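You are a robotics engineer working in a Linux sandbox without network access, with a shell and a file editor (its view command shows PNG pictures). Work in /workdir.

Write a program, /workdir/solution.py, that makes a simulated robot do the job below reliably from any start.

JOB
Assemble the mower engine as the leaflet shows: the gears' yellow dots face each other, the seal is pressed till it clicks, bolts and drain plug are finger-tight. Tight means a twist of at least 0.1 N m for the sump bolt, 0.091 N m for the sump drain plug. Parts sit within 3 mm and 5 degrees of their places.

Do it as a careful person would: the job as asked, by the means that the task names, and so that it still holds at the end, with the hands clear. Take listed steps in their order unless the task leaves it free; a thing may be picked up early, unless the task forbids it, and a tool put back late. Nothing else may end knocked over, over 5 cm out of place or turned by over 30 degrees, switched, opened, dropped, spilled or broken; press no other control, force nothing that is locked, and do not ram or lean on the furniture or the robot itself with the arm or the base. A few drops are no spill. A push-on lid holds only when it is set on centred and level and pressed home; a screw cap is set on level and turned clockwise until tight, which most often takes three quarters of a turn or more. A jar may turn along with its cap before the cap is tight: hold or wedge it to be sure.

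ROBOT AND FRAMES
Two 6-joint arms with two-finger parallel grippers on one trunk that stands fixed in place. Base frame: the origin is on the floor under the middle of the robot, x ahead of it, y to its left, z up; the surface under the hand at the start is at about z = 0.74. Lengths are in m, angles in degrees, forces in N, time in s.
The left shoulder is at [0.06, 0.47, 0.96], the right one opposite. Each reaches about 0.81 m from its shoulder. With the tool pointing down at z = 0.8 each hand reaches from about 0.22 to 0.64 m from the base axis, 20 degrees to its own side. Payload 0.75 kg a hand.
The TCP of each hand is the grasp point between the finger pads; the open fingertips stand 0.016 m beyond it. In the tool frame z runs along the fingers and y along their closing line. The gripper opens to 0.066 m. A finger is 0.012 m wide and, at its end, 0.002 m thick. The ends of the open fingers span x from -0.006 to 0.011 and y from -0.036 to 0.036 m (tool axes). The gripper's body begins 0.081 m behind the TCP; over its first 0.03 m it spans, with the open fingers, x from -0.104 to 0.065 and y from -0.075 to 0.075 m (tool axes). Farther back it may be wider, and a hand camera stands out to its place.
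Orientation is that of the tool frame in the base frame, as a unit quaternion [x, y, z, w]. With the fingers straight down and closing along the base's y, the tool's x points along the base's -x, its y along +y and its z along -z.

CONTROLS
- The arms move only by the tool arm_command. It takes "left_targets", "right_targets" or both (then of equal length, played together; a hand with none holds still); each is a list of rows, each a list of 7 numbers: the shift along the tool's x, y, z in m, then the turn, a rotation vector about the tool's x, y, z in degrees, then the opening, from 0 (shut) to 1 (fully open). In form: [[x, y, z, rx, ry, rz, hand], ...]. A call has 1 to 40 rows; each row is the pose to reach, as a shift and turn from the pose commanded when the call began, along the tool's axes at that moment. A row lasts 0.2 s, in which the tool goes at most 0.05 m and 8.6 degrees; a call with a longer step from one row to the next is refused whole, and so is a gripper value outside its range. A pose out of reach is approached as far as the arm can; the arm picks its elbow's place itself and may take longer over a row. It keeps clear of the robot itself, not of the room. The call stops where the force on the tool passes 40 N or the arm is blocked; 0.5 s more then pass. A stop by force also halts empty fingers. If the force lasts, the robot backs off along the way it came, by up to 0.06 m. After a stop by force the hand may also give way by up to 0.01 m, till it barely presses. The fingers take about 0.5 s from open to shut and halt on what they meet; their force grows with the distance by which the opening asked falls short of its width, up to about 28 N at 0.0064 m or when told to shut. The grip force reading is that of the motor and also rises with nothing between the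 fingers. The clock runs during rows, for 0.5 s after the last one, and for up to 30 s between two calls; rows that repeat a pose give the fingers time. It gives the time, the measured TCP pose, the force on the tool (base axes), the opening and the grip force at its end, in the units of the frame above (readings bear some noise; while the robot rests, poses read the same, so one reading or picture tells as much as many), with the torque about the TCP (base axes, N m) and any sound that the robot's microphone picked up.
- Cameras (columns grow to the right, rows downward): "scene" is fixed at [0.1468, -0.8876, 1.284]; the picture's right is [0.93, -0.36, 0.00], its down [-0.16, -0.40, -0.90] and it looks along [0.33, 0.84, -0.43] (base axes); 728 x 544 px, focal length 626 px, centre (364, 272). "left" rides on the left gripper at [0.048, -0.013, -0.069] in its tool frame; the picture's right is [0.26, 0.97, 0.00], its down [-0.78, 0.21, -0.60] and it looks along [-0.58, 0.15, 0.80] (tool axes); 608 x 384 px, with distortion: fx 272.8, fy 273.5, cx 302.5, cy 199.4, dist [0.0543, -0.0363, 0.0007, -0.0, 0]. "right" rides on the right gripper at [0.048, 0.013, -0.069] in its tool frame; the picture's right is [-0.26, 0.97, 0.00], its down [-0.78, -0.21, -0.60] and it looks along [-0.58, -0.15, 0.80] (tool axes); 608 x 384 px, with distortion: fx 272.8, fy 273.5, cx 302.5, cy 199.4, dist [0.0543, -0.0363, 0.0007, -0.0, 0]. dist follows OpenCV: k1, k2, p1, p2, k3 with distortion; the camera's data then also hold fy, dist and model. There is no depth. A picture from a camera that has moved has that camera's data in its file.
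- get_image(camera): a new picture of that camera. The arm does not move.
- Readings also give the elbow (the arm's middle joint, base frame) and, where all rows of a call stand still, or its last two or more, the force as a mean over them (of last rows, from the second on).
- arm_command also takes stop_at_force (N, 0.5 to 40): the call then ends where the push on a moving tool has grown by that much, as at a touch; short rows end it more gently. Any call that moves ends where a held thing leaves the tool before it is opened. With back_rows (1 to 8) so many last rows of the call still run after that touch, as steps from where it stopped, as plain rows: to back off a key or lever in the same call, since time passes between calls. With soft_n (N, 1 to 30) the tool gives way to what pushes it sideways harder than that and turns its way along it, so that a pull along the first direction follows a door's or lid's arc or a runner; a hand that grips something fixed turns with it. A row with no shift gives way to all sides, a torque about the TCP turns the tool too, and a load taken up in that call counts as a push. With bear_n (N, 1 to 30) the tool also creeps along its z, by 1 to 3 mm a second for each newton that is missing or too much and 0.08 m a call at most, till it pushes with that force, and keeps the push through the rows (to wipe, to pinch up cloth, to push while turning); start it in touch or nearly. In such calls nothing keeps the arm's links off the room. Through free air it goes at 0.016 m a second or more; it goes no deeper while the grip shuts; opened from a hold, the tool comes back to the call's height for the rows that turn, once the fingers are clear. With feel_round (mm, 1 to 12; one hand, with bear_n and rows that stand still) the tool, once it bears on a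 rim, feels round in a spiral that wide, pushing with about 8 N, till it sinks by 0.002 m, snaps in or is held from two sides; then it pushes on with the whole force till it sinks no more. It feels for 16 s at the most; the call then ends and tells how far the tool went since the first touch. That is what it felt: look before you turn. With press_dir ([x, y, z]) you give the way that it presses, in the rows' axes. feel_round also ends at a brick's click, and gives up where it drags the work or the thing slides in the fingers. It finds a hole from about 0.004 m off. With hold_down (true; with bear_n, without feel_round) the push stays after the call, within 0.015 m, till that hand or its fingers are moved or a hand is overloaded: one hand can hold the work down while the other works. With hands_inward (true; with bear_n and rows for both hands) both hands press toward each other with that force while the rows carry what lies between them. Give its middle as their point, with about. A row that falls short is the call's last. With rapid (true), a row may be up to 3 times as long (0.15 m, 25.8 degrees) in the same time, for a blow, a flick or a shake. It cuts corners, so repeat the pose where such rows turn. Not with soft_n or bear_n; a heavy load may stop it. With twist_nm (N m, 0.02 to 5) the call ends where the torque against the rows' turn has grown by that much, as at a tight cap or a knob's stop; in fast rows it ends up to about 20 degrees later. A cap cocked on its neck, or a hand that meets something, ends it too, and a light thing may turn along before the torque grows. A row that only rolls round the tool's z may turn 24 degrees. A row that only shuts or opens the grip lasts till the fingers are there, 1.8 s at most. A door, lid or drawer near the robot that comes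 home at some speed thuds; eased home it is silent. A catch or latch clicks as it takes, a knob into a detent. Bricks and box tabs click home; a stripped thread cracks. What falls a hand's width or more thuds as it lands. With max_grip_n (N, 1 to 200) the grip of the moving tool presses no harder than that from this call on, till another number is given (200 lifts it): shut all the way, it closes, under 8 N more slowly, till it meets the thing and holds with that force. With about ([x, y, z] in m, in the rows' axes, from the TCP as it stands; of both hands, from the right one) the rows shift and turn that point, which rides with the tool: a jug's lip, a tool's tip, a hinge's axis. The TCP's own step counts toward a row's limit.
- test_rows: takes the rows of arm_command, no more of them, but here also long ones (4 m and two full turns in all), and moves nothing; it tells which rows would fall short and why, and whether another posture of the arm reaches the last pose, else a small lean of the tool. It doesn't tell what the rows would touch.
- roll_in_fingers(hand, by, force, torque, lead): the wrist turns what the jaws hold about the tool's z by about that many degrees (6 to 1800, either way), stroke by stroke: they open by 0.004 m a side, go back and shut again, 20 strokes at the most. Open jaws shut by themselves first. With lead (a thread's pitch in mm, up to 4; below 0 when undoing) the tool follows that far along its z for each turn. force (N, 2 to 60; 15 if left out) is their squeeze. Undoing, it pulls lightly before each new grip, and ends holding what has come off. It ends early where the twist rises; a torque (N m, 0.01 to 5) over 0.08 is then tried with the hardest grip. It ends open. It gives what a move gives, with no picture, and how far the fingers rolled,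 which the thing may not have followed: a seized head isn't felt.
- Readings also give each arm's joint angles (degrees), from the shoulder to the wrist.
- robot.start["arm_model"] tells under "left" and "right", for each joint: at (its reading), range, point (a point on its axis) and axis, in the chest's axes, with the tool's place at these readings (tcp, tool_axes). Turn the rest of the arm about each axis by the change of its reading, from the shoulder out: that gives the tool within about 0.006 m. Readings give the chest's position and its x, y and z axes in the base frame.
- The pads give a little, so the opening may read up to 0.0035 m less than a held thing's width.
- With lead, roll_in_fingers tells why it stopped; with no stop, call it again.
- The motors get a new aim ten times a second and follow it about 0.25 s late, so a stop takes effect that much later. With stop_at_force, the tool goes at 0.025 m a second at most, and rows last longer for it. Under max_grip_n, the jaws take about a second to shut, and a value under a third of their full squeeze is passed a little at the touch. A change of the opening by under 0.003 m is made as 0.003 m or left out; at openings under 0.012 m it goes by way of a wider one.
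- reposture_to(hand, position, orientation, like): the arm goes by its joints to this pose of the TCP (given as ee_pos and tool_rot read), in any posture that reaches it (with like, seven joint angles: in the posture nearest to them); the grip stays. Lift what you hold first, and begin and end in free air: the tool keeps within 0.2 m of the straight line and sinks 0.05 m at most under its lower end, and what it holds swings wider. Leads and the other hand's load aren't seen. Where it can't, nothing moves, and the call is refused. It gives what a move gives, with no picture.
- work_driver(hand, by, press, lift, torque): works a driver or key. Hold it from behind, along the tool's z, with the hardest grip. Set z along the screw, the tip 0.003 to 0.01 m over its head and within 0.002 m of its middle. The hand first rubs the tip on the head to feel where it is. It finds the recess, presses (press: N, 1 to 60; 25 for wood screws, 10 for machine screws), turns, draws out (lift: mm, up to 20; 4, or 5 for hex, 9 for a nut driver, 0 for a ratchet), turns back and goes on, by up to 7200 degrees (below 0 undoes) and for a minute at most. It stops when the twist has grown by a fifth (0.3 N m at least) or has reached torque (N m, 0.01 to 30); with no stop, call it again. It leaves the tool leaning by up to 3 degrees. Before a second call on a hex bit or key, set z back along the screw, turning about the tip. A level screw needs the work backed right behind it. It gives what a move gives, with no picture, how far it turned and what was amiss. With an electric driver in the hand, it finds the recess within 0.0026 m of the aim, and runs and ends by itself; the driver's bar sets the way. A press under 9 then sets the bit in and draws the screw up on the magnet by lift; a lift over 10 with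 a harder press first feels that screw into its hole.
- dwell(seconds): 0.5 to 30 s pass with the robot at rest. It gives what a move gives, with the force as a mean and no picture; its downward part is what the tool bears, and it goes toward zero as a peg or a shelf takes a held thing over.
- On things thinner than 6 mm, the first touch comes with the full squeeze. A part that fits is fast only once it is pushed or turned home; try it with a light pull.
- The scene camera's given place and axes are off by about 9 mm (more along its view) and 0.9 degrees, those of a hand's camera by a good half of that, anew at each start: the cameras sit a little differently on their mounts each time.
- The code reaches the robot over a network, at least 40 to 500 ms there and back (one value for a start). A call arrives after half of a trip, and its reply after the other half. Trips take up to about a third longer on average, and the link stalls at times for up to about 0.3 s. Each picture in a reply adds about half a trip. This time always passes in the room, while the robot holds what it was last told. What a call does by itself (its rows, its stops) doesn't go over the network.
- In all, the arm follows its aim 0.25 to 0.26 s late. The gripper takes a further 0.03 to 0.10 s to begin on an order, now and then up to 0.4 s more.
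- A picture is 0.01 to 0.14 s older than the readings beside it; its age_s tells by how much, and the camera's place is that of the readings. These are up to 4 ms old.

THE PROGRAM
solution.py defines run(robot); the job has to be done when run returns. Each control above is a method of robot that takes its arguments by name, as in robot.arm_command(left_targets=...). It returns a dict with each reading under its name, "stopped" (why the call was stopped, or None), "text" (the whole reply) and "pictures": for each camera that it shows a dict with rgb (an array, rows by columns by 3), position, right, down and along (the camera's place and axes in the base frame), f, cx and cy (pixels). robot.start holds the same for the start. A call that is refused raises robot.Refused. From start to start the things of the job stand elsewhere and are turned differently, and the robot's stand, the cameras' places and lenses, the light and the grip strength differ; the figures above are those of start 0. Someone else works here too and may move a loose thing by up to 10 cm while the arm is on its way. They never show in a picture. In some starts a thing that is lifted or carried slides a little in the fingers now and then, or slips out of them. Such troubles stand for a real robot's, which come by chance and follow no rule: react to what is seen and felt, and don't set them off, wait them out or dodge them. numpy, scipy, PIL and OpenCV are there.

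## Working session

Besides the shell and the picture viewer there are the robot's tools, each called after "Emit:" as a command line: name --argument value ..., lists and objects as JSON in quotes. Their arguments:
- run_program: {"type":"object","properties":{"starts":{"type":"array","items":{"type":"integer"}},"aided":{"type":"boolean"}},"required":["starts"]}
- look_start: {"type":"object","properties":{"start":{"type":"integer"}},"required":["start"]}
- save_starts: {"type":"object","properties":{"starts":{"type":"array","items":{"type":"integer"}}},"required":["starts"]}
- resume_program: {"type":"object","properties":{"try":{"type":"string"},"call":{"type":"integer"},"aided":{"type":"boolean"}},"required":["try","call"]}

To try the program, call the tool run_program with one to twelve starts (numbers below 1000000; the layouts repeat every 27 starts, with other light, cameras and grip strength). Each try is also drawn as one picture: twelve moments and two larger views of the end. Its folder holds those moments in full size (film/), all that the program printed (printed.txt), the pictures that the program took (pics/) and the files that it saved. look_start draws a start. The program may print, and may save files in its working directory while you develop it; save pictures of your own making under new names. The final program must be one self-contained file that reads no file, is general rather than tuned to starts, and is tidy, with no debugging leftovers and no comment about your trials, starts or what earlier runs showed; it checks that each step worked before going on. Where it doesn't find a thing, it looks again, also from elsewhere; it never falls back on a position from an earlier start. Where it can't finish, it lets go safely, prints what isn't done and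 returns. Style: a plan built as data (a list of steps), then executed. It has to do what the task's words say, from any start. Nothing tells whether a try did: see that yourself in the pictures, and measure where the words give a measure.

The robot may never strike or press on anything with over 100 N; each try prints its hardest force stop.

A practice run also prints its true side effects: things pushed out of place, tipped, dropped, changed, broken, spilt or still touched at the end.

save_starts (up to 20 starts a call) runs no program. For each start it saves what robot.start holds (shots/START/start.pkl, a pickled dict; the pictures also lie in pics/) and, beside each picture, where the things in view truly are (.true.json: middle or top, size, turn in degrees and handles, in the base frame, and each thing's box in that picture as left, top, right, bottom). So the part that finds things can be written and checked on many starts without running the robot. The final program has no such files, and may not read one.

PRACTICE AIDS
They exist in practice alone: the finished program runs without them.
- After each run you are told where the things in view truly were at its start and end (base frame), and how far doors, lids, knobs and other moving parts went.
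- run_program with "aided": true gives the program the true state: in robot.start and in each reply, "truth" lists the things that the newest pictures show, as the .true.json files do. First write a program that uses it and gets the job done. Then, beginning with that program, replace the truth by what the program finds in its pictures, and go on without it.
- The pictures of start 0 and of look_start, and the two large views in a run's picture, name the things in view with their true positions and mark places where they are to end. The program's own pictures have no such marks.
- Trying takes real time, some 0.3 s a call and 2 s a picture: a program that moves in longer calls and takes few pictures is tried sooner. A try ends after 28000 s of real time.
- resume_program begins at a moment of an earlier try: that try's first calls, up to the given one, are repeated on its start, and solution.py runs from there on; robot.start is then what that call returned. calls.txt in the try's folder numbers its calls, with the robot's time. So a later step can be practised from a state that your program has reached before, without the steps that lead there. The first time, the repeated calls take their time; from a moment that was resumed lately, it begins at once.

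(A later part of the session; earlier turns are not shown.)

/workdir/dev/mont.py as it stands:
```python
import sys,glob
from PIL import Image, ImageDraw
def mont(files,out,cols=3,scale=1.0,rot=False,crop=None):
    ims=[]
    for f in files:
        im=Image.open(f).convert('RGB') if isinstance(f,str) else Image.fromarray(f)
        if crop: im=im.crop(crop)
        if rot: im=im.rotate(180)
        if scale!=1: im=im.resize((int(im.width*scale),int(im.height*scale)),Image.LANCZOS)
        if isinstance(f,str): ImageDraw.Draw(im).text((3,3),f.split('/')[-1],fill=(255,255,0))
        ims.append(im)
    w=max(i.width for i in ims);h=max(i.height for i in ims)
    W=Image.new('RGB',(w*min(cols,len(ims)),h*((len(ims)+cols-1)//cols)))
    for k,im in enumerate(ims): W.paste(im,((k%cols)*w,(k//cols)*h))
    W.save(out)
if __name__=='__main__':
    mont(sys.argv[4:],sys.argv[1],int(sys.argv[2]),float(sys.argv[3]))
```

View /workdir/v/a.png

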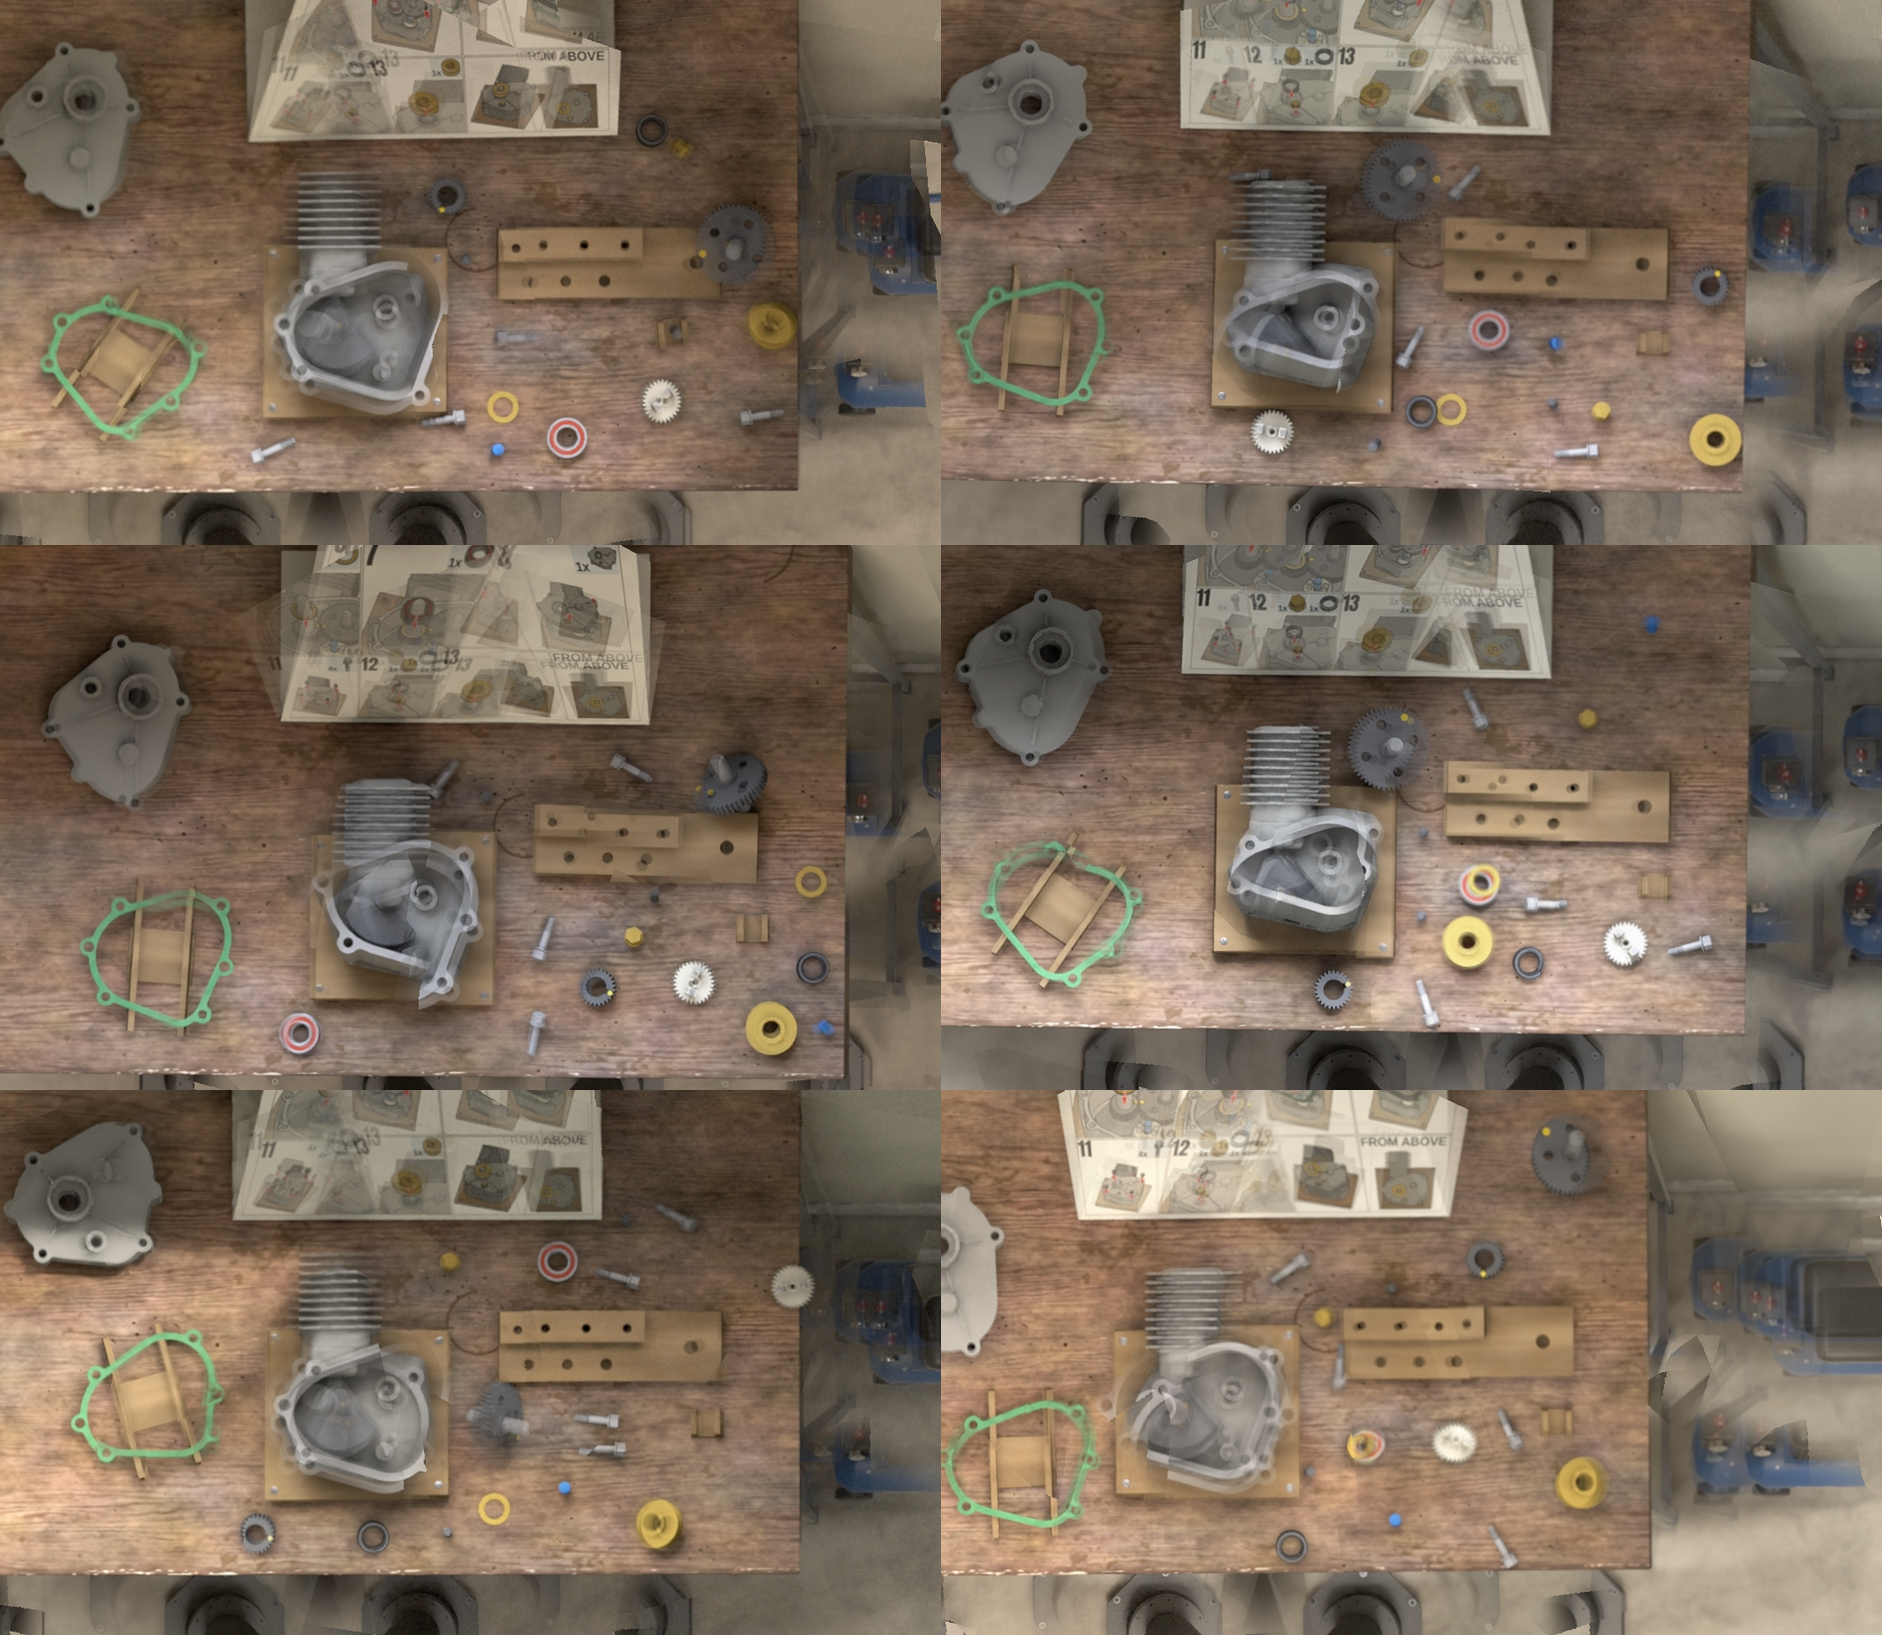

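```bash
cd /workdir; wc -l dev/src/*.py dev/*.py
```

```text
  195 dev/src/a_base.py
  187 dev/src/b_camera.py
  116 dev/src/c_arm.py
   30 dev/src/d_survey.py
  228 dev/src/e_shapes.py
  164 dev/src/f_fit.py
   86 dev/ba0.py
   20 dev/cal_runs.py
   24 dev/cam.py
   29 dev/circ.py
   38 dev/cu.py
   20 dev/fit0.py
   28 dev/fit1.py
   28 dev/fit2.py
   53 dev/fit3.py
   37 dev/kin.py
   33 dev/lib.py
   17 dev/mont.py
   47 dev/pick_survey.py
   32 dev/t_cal.py
   35 dev/t_cal2.py
   36 dev/x0.py
    8 dev/x_survey.py
 1491 total
```

```bash
cd /workdir; cat dev/src/a_base.py dev/src/b_camera.py
```

```text
"""Assembles the bottom end of a mower engine as its leaflet shows.

The robot first calibrates both arms on the grain of the bench and maps the parts by fitting
edge models to its hand cameras' pictures. Then it works through PLAN. Each part is looked at
again before it is taken, measured in the fingers, set in and checked on its seat.

Lengths are in metres and angles in radians, but for the shapes, which are drawn in millimetres.
Poses are 4 x 4 matrices in the robot's base frame.
"""
import copy
import itertools
from collections import namedtuple

import cv2
import numpy as np
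from scipy.spatial.transform import Rotation

MM = 1e-3
DEG = np.pi / 180
BENCH = 0.74
UP = np.array([0.0, 0.0, 1.0])


class Trouble(Exception):
    """A step did not go as it should."""


# ---------------------------------------------------------------------------- geometry

def rot_x(a):
    c, s = np.cos(a), np.sin(a)
    return np.array([[1, 0, 0], [0, c, -s], [0, s, c]])


def rot_y(a):
    c, s = np.cos(a), np.sin(a)
    return np.array([[c, 0, s], [0, 1, 0], [-s, 0, c]])


def rot_z(a):
    c, s = np.cos(a), np.sin(a)
    return np.array([[c, -s, 0], [s, c, 0], [0, 0, 1]])


def rot(vector):
    return cv2.Rodrigues(np.asarray(vector, float))[0]


def rotvec(matrix):
    return Rotation.from_matrix(matrix).as_rotvec()


def pose(position=(0, 0, 0), rotation=None):
    T = np.eye(4)
    T[:3, 3] = position
    if rotation is not None:
        T[:3, :3] = rotation
    return T


def inverse(T):
    return pose(-T[:3, :3].T @ T[:3, 3], T[:3, :3].T)


def carry(T, points):
    return np.asarray(points) @ T[:3, :3].T + T[:3, 3]


def shifted(T, by):
    return pose(T[:3, 3] + by, T[:3, :3])


def nudged(T, step):
    """T moved by step[:3] and turned about its own origin by step[3:], in base axes."""
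    return pose(T[:3, 3] + step[:3], rot(step[3:]) @ T[:3, :3])


def turned(T, rotation, point):
    """T turned about a point."""
    return pose(point + rotation @ (T[:3, 3] - point), rotation @ T[:3, :3])


def gap(A, B):
    """The nudge that takes A to B."""
    return np.r_[B[:3, 3] - A[:3, 3], rotvec(B[:3, :3] @ A[:3, :3].T)]


def norm(v):
    return np.linalg.norm(v, axis=-1)


def unit(v):
    return v / np.maximum(norm(v), 1e-12)[..., None]


def wrap(a, period=2 * np.pi):
    return (a + period / 2) % period - period / 2


def bearing(v):
    return np.arctan2(v[1], v[0])


def level(a):
    return np.array([np.cos(a), np.sin(a), 0.0])


def lean(T):
    return np.arccos(np.clip(T[2, 2], -1, 1))


def righting(axis, to=UP):
    """The smallest rotation that takes axis to another direction."""
    normal = np.cross(axis, to)
    return rot(unit(normal) * np.arctan2(norm(normal), axis @ to))


def tool_axes(heading, pitch=0.0):
    """Fingers down, the camera facing along heading, the tips swung that way by pitch."""
    return rot_z(heading) @ rot_y(-pitch) @ np.diag([-1.0, 1.0, -1.0])


# ---------------------------------------------------------------------------- kinematics

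class Chain:
    """The six joints of one arm: waist, shoulder, elbow, forearm roll, wrist, tool roll."""

    UPPER, BEND, FORE, HAND = np.hypot(0.3, 0.06), np.arctan2(0.06, 0.3), 0.3, 0.1997
    FLANGE = np.array([[0.0, 0, 1], [0, 1, 0], [-1, 0, 0]])
    LOW = np.array([-170, -95, 24, -150, 10, -168]) * DEG
    HIGH = np.array([170, 67, 165, 150, 120, 168]) * DEG

    def __init__(self, side, shoulder):
        self.side, self.shoulder = side, shoulder

    def links(self, q, longer=(0.0, 0.0)):
        """The tool's pose, and each joint's axis and a point on it."""
        s = self.side
        waist = rot_z(s * q[0])
        elbow = self.shoulder + (waist @ rot_y(q[1] + self.BEND))[:, 2] * (self.UPPER + longer[0])
        fore = waist @ rot_y(q[1] + q[2] - np.pi / 2)
        wrist = elbow + fore[:, 0] * (self.FORE + longer[1])
        rolled = fore @ rot_x(s * q[3])
        hand = rolled @ rot_y(q[4]) @ rot_x(s * q[5])
        axes = np.array([s * UP, waist[:, 1], waist[:, 1], s * fore[:, 0], rolled[:, 1], s * hand[:, 0]])
        points = np.array([self.shoulder, self.shoulder, elbow, wrist, wrist, wrist])
        return pose(wrist + hand[:, 0] * self.HAND, hand @ self.FLANGE), axes, points

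    def forward(self, q):
        return self.links(q)[0]

    def jacobian(self, q, point=None):
        T, axes, points = self.links(q)
        return np.vstack([np.cross(axes, (T[:3, 3] if point is None else point) - points).T, axes.T])

    def weight(self, q):
        """The torque of the arm's own weight on each joint."""
        T, axes, points = self.links(q)
        torque = np.zeros(6)
        for mass, centre, joints in ((0.8, (points[1] + points[2]) / 2, 2), (0.6, (points[2] + points[3]) / 2, 3),
                                     (0.7, carry(T, [-0.01, 0, -0.12]), 6)):
            arm = centre - points
            torque[:joints] += (9.81 * mass * (axes[:, 1] * arm[:, 0] - axes[:, 0] * arm[:, 1]))[:joints]
        return torque

    def backward(self, T):
        """The joint angles for a pose, elbow up; None out of reach."""
        w = T[:3, 3] - T[:3, 2] * self.HAND - self.shoulder
        d = norm(w)
        if not 0.1 < d < self.UPPER + self.FORE:
            return None
        heading = bearing(w)
        at_shoulder = np.arccos((self.UPPER ** 2 + d * d - self.FORE ** 2) / (2 * self.UPPER * d))
        at_elbow = np.arccos((self.UPPER ** 2 + self.FORE ** 2 - d * d) / (2 * self.UPPER * self.FORE))
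        shoulder = np.arctan2(norm(w[:2]), w[2]) - at_shoulder - self.BEND
        elbow = np.pi - at_elbow + self.BEND
        M = (rot_z(heading) @ rot_y(shoulder + elbow - np.pi / 2)).T @ T[:3, :3] @ self.FLANGE.T
        return np.array([self.side * heading, shoulder, elbow, self.side * np.arctan2(M[1, 0], -M[2, 0]),
                         np.arccos(np.clip(M[0, 0], -1, 1)), self.side * np.arctan2(M[0, 1], M[0, 2])])

    def allows(self, q):
        return q is not None and bool(np.all(q > self.LOW) and np.all(q < self.HIGH))

    def from_reply(self, reply, hand):
        """Joint angles that fit all of a reply's rounded readings best."""
        q = np.array(reply[hand + '_joint angles'])[[0, 1, 3, 4, 5, 6]] * DEG
        read = pose(reply[hand + '_ee_pos'], Rotation.from_quat(reply[hand + '_tool_rot']).as_matrix())
        T, _, points = self.links(q)
        at_elbow = self.jacobian(q, points[2])[:3] * [1, 1, 0, 0, 0, 0]
        scale = np.repeat([1e4, 8e2], 3)
        A = np.vstack([self.jacobian(q) * scale[:, None], at_elbow * 1e4, np.eye(6) * 1.6e3])
        b = np.r_[gap(T, read) * scale, (reply[hand + '_elbow'] - points[2]) * 1e4, np.zeros(6)]
        return q + np.linalg.lstsq(A, b, rcond=None)[0]


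# ---------------------------------------------------------------------------- cameras

class View:
    """A picture with its camera's lens and pose."""

    def __init__(self, picture):
        self.rgb = np.ascontiguousarray(picture['rgb'], np.uint8)
        u, _, vt = np.linalg.svd(np.c_[picture['right'], picture['down'], picture['along']])
        self.T = pose(picture['position'], u @ vt)
        self.focal = np.array([picture['f'], picture.get('fy', picture['f'])], float) * 1.0027
        self.centre = np.array([picture['cx'] - 0.5, picture['cy']], float)
        self.dist = np.array(picture.get('dist', np.zeros(5)), float)
        self.arm = self.q = self.tool = self.width = self.hidden = None

    @property
    def eye(self):
        return self.T[:3, 3]

    def project(self, points):
        c = (points - self.eye) @ self.T[:3, :3]
        z = np.maximum(c[..., 2], 1e-4)
        x, y = np.clip(c[..., 0] / z, -6, 6), np.clip(c[..., 1] / z, -6, 6)
        k1, k2, p1, p2, _ = self.dist
        r2 = np.minimum(x * x + y * y, 2.2)
        k = 1 + r2 * (k1 + k2 * r2)
        return np.stack([x * k + 2 * p1 * x * y + p2 * (r2 + 2 * x * x),
                         y * k + 2 * p2 * x * y + p1 * (r2 + 2 * y * y)], -1) * self.focal + self.centre

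    def hide(self, bodies, margin=3):
        """Marks the pixels that these convex bodies, given by their corners, cover."""
        self.hidden = np.zeros(self.rgb.shape[:2], np.uint8)
        for corners in bodies:
            between = corners[:, None, None] + (corners[None] - corners[:, None])[:, :, None] * np.linspace(0, 1, 7)[:, None]
            ahead = between[(between - self.eye) @ self.T[:3, 2] > 0.01]
            cv2.fillConvexPoly(self.hidden, cv2.convexHull(np.round(self.project(ahead)).astype(np.int32)), 1)
        self.hidden = cv2.dilate(self.hidden, np.ones((2 * margin + 1,) * 2, np.uint8))

    def sees(self, uv, margin=2):
        """Which pixels lie in the picture and clear of the fingers."""
        rows, cols = self.rgb.shape[:2]
        u, v = uv[..., 0], uv[..., 1]
        inside = (u > margin) & (v > margin) & (u < cols - 1 - margin) & (v < rows - 1 - margin)
        if self.hidden is not None:
            inside &= self.hidden[np.clip(v + 0.5, 0, rows - 1).astype(int), np.clip(u + 0.5, 0, cols - 1).astype(int)] == 0
        return inside

    def plan_view(self, corner, shape, cell, height=BENCH):
        """The picture laid on a level plane, rows along x and columns along y, and where it is valid."""
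        grid = np.empty((*shape, 3), np.float32)
        grid[..., 0] = (corner[0] + np.arange(shape[0]) * cell)[:, None]
        grid[..., 1] = (corner[1] + np.arange(shape[1]) * cell)[None]
        grid[..., 2] = height
        uv = self.project(grid).astype(np.float32)
        return cv2.remap(self.rgb, uv[..., 0], uv[..., 1], cv2.INTER_LINEAR), self.sees(uv)


def sample(image, uv):
    """The image's values at subpixel places."""
    flat = np.asarray(uv, np.float32).reshape(-1, 2)
    count = len(flat)
    flat = np.vstack([flat, np.zeros((-count % 512 if count else 512, 2), np.float32)]).reshape(-1, 512, 2)
    values = cv2.remap(image, flat, None, cv2.INTER_LINEAR, borderMode=cv2.BORDER_REPLICATE)
    return values.reshape(-1, *image.shape[2:])[:count].reshape(*uv.shape[:-1], *image.shape[2:])


def chroma(rgb):
    """Log ratios of red to green and of green to blue."""
    log = np.log(np.asarray(rgb, np.float32) + 4)
    return np.stack([log[..., 0] - log[..., 1], log[..., 1] - log[..., 2]], -1)


# ---------------------------------------------------------------------------- calibration

def wood_chroma(views):
    """The colour of the bench as one camera renders it."""
    seen = [chroma(top[valid]) for top, valid in (v.plan_view((0.32, -0.25), (70, 150), 4 * MM) for v in views)]
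    seen = np.vstack(seen)
    return np.median(seen[seen[:, 0] > np.median(seen[:, 0])], axis=0)


def grain_marks(view, wood):
    """Marks in the bench's grain: rough places, rays in the camera's frame and descriptors."""
    cell, size = 0.8 * MM, 720
    corner = view.eye[:2] + view.T[:2, 2] * 0.1 - cell * size / 2
    top, valid = view.plan_view(corner, (size, size), cell)
    woody = valid & (chroma(cv2.blur(top, (5, 5)))[..., 0] > wood[0] - 0.17)
    weight = woody.astype(np.float32)
    grey = np.log(cv2.cvtColor(top, cv2.COLOR_RGB2GRAY).astype(np.float32) + 8)
    grey = (grey - cv2.blur(grey * weight, (41, 41)) / (cv2.blur(weight, (41, 41)) + 1e-3)) * weight
    grey = np.clip(128 + 350 * grey, 0, 255).astype(np.uint8)
    sift = cv2.SIFT_create(1200, contrastThreshold=0.015, edgeThreshold=8)
    inner = (cv2.blur(weight, (13, 13)) > 0.93).astype(np.uint8)
    marks = list({k.pt: k for k in sift.detect(grey, inner)}.values())
    if len(marks) < 20:
        return None
    for k in marks:
        k.angle = 0
    marks, descriptors = sift.compute(grey, marks)
    places = corner + (np.array([k.pt[::-1] for k in marks]) - 0.25) * cell
    rays = (np.c_[places, np.full(len(places), BENCH)] - view.eye) @ view.T[:3, :3]
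    return places.astype(np.float32), rays / rays[:, 2:], descriptors


def match_marks(a, b):
    """The rays to the marks that two pictures share, or None."""
    cost = (a[2] ** 2).sum(1)[:, None] + (b[2] ** 2).sum(1)[None] - 2 * a[2] @ b[2].T
    for axis in (0, 1):
        cost[np.abs(a[0][:, None, axis] - b[0][None, :, axis]) > 0.09] = 1e9
    rows, best = np.arange(len(cost)), cost.argmin(1)
    first = cost[rows, best]
    cost[rows, best] = 1e9
    good = np.flatnonzero((first < 0.62 * cost.min(1)) & (first < 1e8))
    if len(good) < 14:
        return None
    _, agree = cv2.findHomography(a[0][good] / MM, b[0][best[good]] / MM, cv2.RANSAC, 1.2)
    if agree is None or agree.sum() < 14:
        return None
    good = good[agree[:, 0] > 0]
    good = good[::1 + len(good) // 90]
    return a[1][good], b[1][best[good]]


def on_bench(T, rays):
    """Where rays meet the bench, how that changes with the camera's pose, and a pixel's size there."""
    d = rays @ T[:3, :3].T
    arm = d * ((BENCH - T[2, 3]) / d[:, 2:])
    slide = np.concatenate([np.broadcast_to(np.eye(2), (len(d), 2, 2)), -(d[:, :2] / d[:, 2:])[..., None]], 2)
    pixel = norm(arm) ** 1.5 / np.sqrt(T[2, 3] - BENCH) / 273
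    return T[:2, 3] + arm[:, :2], np.concatenate([slide, np.cross(arm[:, None], slide)], 2), pixel


def shared_marks(views):
    """For each two pictures that overlap, the rays to the marks that they share."""
    wood = {arm: wood_chroma([v for v in views if v.arm is arm]) for arm in {v.arm for v in views}}
    marks = [grain_marks(v, wood[v.arm]) for v in views]
    pairs = {}
    for (i, a), (j, b) in itertools.combinations(enumerate(marks), 2):
        if a and b and norm(np.median(a[0], 0) - np.median(b[0], 0)) < 0.27:
            pairs[i, j] = match_marks(a, b)
    return {pair: rays for pair, rays in pairs.items() if rays}


def calibrate(arms, views):
    """Fits the arms' errors so that the marks in the bench's grain fall together in all pictures.

    Returns the median of what the arms' models leave unexplained in the cameras' places.
    """
    pairs = shared_marks(views)
    count, each = len(views), len(Arm.SPREAD)
    spread = np.tile(Arm.SPREAD, len(arms))
    size = 6 * count + len(spread)
    for loose in (30, 30, 20, 10, 5, 3, 2, 1, 1, 1, 1):
        H, g, left = np.zeros((size, size)), np.zeros(size), []
        for (i, j), (rays_i, rays_j) in pairs.items():
            (Xi, Ji, si), (Xj, Jj, sj) = on_bench(views[i].T, rays_i), on_bench(views[j].T, rays_j)
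            miss, noise = Xi - Xj, 0.4 * np.hypot(si, sj)
            for J, s, k, sign in ((Ji, si, i, 1), (Jj, sj, j, -1)):
                J[:, :, 2] -= sign * miss * (s * s / (si * si + sj * sj) / (views[k].eye[2] - BENCH))[:, None]
            w = 1 / np.hypot(noise, norm(miss) / (1.2 * loose))
            J = (np.concatenate([Ji, -Jj], 2) * w[:, None, None]).reshape(-1, 12)
            at = np.r_[6 * i + np.arange(6), 6 * j + np.arange(6)]
            H[np.ix_(at, at)] += J.T @ J
            g[at] += J.T @ (miss * w[:, None]).ravel()
        for i, v in enumerate(views):
            model = v.arm.camera_pose(v.q)
            slope = np.array([gap(model, v.arm.camera_pose(v.q, v.arm.errors + 1e-4 * e)) for e in np.eye(each)]).T * 1e4
            miss, noise = gap(model, v.T), loose * np.repeat([0.2 * MM, 0.04 * DEG], 3)
            w = 1 / noise / np.sqrt(1 + ((miss / noise) ** 2).sum() / 20)
            J = np.c_[np.eye(6), -slope] * w[:, None]
            at = np.r_[6 * i + np.arange(6), 6 * count + each * arms.index(v.arm) + np.arange(each)]
            H[np.ix_(at, at)] += J.T @ J
            g[at] += J.T @ (miss * w)
            left.append(norm(miss[:3]))
        H[6 * count:, 6 * count:] += np.diag(spread ** -2)
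        g[6 * count:] += np.concatenate([arm.errors for arm in arms]) / spread ** 2
        step = -np.linalg.solve(H, g)
        for i, v in enumerate(views):
            v.T = nudged(v.T, step[6 * i:6 * i + 6])
        for arm, change in zip(arms, step[6 * count:].reshape(len(arms), -1)):
            arm.errors = arm.errors + change
        for i, v in enumerate(views):
            if norm(v.eye - v.arm.camera_pose(v.q)[:3, 3]) > 2 * MM * loose:
                v.arm.place(v)
                pairs = {pair: rays for pair, rays in pairs.items() if i not in pair}
    for v in views:
        v.arm.place(v)
    return np.median(left)
```

```bash
cd /workdir; cat dev/src/c_arm.py dev/src/d_survey.py dev/lib.py dev/x_survey.py dev/cal_runs.py
```

```text
# ---------------------------------------------------------------------------- arms

OPEN = 66 * MM
FINGER = np.array([(9.0, 0, 15.2), (-0.3, 0, 14.9), (-1.7, 0, 13.2), (8.8, 2.1, 14.2), (-1.2, 2.1, 13.6),
                   (-22.8, 5.9, -45.5), (20, 5, -40), (20.6, 27.7, -44.4), (-14, 24, -45),
                   (-26, 8, -60), (14, 8, -60), (15, 30, -60), (-18, 30, -60)]) * MM


def finger_corners(width):
    """The corners of the two fingers in the tool's frame."""
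    return [(FINGER + [0, width / 2, 0]) * [1, side, 1] for side in (1, -1)]


class Arm:
    """One arm with its camera. Its poses are true ones, by way of the calibrated errors."""

    # joint zeros, camera's place and turn, give under weight, base's place and lean, link lengths
    SPREAD = np.r_[np.array([0.7, 0.7, 0.7, 4, 3, 2]) * DEG, [5 * MM] * 3, np.array([0.5, 0.5, 0.1]) * DEG,
                   np.array([0.1, 0.15, 0.1]) * DEG, [2 * MM] * 3, [0.3 * DEG] * 2, [1 * MM] * 2]
    PLAY = np.array([0.19, 0.7, 0.33, 0.2, 0.22, 0.15]) * DEG
    GIVE = np.array([0, 0.195, 0.11, 0.5, 0.5, 0]) * DEG

    def __init__(self, robot, hand):
        self.robot, self.hand = robot, hand
        self.side = -1 if hand == 'left' else 1
        self.chain = Chain(self.side, np.array([0.06, -0.47 * self.side, 0.96]))
        self.errors, self.tips = np.zeros(len(self.SPREAD)), np.eye(4)
        self.read(robot.start)
        self.mount = inverse(self.chain.forward(self.q)) @ View(robot.start['pictures'][hand]).T
        self.aim, self.sure, self.opening = self.q.copy(), False, OPEN

    def read(self, reply):
        self.q = self.chain.from_reply(reply, self.hand)
        self.width = reply[self.hand + '_gripper_width']
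        self.force = np.array(reply[self.hand + '_contact_force'])
        return reply

    def hand_pose(self, q, e):
        bent = q + e[:6] + np.r_[0, e[12:14], 0, e[14], 0] * self.chain.weight(q)
        T = turned(self.chain.links(bent, e[20:22])[0], rot([e[18], e[19], 0]), self.chain.shoulder)
        return shifted(T, e[15:18])

    def camera_pose(self, q, errors=None):
        e = self.errors if errors is None else errors
        return self.hand_pose(q, e) @ nudged(self.mount, e[6:12])

    def tool_pose(self, q):
        return self.hand_pose(q, self.errors) @ self.tips

    @property
    def tool(self):
        return self.tool_pose(self.q)

    def joints_for(self, T):
        """The readings at which the tool truly has this pose; None out of reach."""
        q = self.chain.backward(T)
        if q is None:
            return None
        q = q - self.errors[:6]
        for _ in range(3):
            q = q + np.linalg.solve(self.chain.jacobian(q + self.errors[:6]), gap(self.tool_pose(q), T))
        return q if self.chain.allows(q) else None

    def sag(self, q):
        return -self.GIVE * self.chain.weight(q)

    def send(self, aims, openings=None, **options):
        """Plays joint aims as rows; says whether all of them ran."""
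        openings = [self.opening] * len(aims) if openings is None else openings
        for first in range(0, len(aims), 40):
            back = inverse(self.chain.forward(self.aim))
            steps = [back @ self.chain.forward(q) for q in aims[first:first + 40]]
            rows = [[*map(float, T[:3, 3]), *map(float, rotvec(T[:3, :3]) / DEG), float(np.clip(w / OPEN, 0, 1))]
                    for T, w in zip(steps, openings[first:])]
            self.reply = self.read(self.robot.arm_command(**{self.hand + '_targets': rows}, **options))
            self.aim, self.opening = aims[first:first + 40][-1], openings[first:first + 40][-1]
            if self.reply['stopped'] or 'out of reach' in self.reply['text']:
                self.aim, self.sure = self.q + self.sag(self.q), False
                return False
        return True

    def resume(self):
        """In free air, makes the commanded pose known again."""
        if not self.sure:
            self.aim = self.q + self.sag(self.q)
            T = self.chain.forward(self.aim)
            try:
                self.read(self.robot.reposture_to(hand=self.hand, position=T[:3, 3].tolist(),
                                                  orientation=Rotation.from_matrix(T[:3, :3]).as_quat().tolist()))
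                self.sure = True
            except self.robot.Refused:
                pass

    def swing(self, q, pace=1.0):
        """Goes by the joints to these readings."""
        start, goal = self.aim, q + self.sag(q)
        way = [self.chain.forward(start + (goal - start) * t) for t in np.linspace(0, 1, 9)]
        step = max(max(norm(g[:3]) / 0.045, norm(g[3:]) / (8 * DEG)) for g in map(gap, way, way[1:]))
        count = int(8 * step * 1.5 / pace) + 2
        ease = [t * t * (3 - 2 * t) for t in np.arange(1, count + 1) / count]
        return self.send([start + (goal - start) * t for t in ease + [1]])

    def look(self):
        view = View(self.robot.get_image(camera=self.hand)['pictures'][self.hand])
        seen = self.chain.backward(view.T @ inverse(self.mount))
        if seen is not None and np.abs(seen - self.q).max() > 0.06 * DEG:
            self.q = seen
        view.arm, view.q, view.width = self, self.q.copy(), self.width
        return self.place(view)

    def place(self, view):
        view.tool, view.T = self.tool_pose(view.q), self.camera_pose(view.q)
        view.hide([carry(view.tool, corners) for corners in finger_corners(view.width)])
        return view


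# ---------------------------------------------------------------------------- survey

# Where the right hand looks from (x, y, z, heading, pitch); the left one mirrors it.
SURVEY = [(0.31, -0.48, 0.97, -160, -35), (0.58, -0.60, 0.99, -170, -35), (0.56, -0.34, 1.00, -60, -15),
          (0.37, 0.00, 0.94, -80, -20), (0.32, -0.29, 0.93, -60, -35), (0.31, -0.17, 0.95, 10, -25),
          (0.57, -0.18, 0.99, 60, 20), (0.60, -0.55, 0.99, 90, -15), (0.60, -0.46, 0.99, 130, -15),
          (0.51, -0.61, 0.98, 110, -15), (0.32, -0.59, 0.93, 30, -35), (0.31, -0.49, 0.94, 90, -35),
          (0.58, -0.30, 0.97, 180, -35), (0.57, -0.11, 0.95, 180, -35), (0.59, -0.16, 0.99, 170, -35),
          (0.50, -0.01, 0.95, 180, -35), (0.43, -0.03, 0.97, 170, -35)]
PARK = (0.33, -0.52, 1.03, 0, 0)


def station(arm, x, y, z, heading, pitch):
    return arm.chain.backward(pose([x, y * arm.side, z], tool_axes(heading * arm.side * DEG, pitch * DEG)))


def survey(arms):
    """Pictures of the whole bench from both hands."""
    for arm in arms:
        arm.resume()
        arm.swing(station(arm, *PARK))
    views = []
    for arm in arms:
        for place in SURVEY:
            arm.swing(station(arm, *place))
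            views.append(arm.look())
        arm.swing(station(arm, *PARK))
    return views
"""dev loader: execs the src parts into this module"""
import glob as _g, os as _os, sys, pickle, time
for _f in sorted(_g.glob('/workdir/dev/src/*.py')):
    exec(compile(open(_f).read(), _f, 'exec'))
np.set_printoptions(precision=2, suppress=True, linewidth=220)
sys.path.insert(0, '/workdir/dev')
from mont import mont
class FakeRobot:
    def __init__(s, start): s.start = start
def dump_views(views, arms, name, **more):
    out = []
    for v in views:
        d = dict(v.__dict__); d['arm'] = v.arm.hand; out.append({k: x for k, x in d.items() if not k.startswith('_')})
    pickle.dump(dict(views=out, arms={a.hand: dict(errors=a.errors, mount=a.mount, **({'tips': a.tips})) for a in arms}, **more), open(name, 'wb'))
def load_views(name):
    D = pickle.load(open(name, 'rb'))
    R = FakeRobot(pickle.load(open('/workdir/shots/0/start.pkl', 'rb')))
    A = {h: Arm(R, h) for h in ('left', 'right')}
    for h, a in A.items(): a.__dict__.update(D['arms'][h])
    V = []
    for d in D['views']:
        v = View.__new__(View); v.__dict__.update(d); v.arm = A[d['arm']]; V.append(v)
    return A, V, D
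def overlay(v, things, p, half, n=300, gamma=.7, others=()):
    """crop around p with the things' visible edges drawn"""
    uv0=v.project(np.array(p,float));r=half/((p-v.eye)@v.T[:3,2])*v.focal[0];k=n/(2*r)
    M=np.array([[k,0,n/2-k*uv0[0]],[0,k,n/2-k*uv0[1]]]);im=cv2.warpAffine(v.rgb,M,(n,n),flags=cv2.INTER_CUBIC)
    im=(255*(im/255)**gamma).astype(np.uint8)
    for t in things:
        s=Sighting(t,v,[o for o in list(things)+list(others) if o is not t],0)
        for u in v.project(carry(t.T,s.points))@M[:,:2].T+M[:,2]:
            if abs(u).max()<5000: cv2.circle(im,tuple(int(x) for x in np.round(u*8)),6,(255,0,255),-1,cv2.LINE_AA,3)
    return im
import sys; sys.path.insert(0,'/workdir/dev')
import os; os.environ['OMP_NUM_THREADS']='1'
from lib import *
def run(robot):
    arms=[Arm(robot,h) for h in ('left','right')]
    V=survey(arms)
    last=robot.get_image(camera='scene')
    dump_views(V,arms,'survey.pkl',truth=[last.get('truth')],truth0=robot.start.get('truth'),scene=robot.start['pictures']['scene'])
import sys;sys.path.insert(0,'/workdir/dev')
from lib import *
def mosaic(V,corner=(.2,-.7),shape=(700,1400),cell=MM,height=BENCH):
    acc=np.zeros((*shape,3),np.float32);W=np.zeros(shape,np.float32)
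    X,Y=np.meshgrid(corner[0]+np.arange(shape[0])*cell,corner[1]+np.arange(shape[1])*cell,indexing='ij')
    for v in V:
        top,ok=v.plan_view(corner,shape,cell,height)
        h=v.eye[2]-height;w=(ok*(h/np.sqrt(h*h+(X-v.eye[0])**2+(Y-v.eye[1])**2))**40).astype(np.float32)
        acc+=top*w[...,None];W+=w
    return (acc/(W[...,None]+1e-30)).astype(np.uint8)[::-1,::-1]
if __name__=='__main__':
  for d in sys.argv[1:]:
    A,V,D=load_views(d+'/survey.pkl');t=time.time()
    for v in V: v.arm.place(v)
    r=calibrate(list(A.values()),V);st=int(d.split('start')[1].strip('/'))
    for a in A.values(): find_fingertips(a,V)
    print(st,'res %.2f t %.0f'%(r/MM,time.time()-t),' | '.join(str(a.tips[:3,3]/MM)+'%.2f'%(rotvec(a.tips[:3,:3])[2]/DEG) for a in A.values()))
    os_=__import__('os');os_.makedirs('/workdir/data',exist_ok=True)
    dump_views(V,A.values(),f'/workdir/data/s{st}.pkl',truth=D['truth'],truth0=D['truth0'],scene=D['scene'])
    cv2.imwrite(f'/workdir/data/m{st}.png',mosaic(V)[...,::-1])
```

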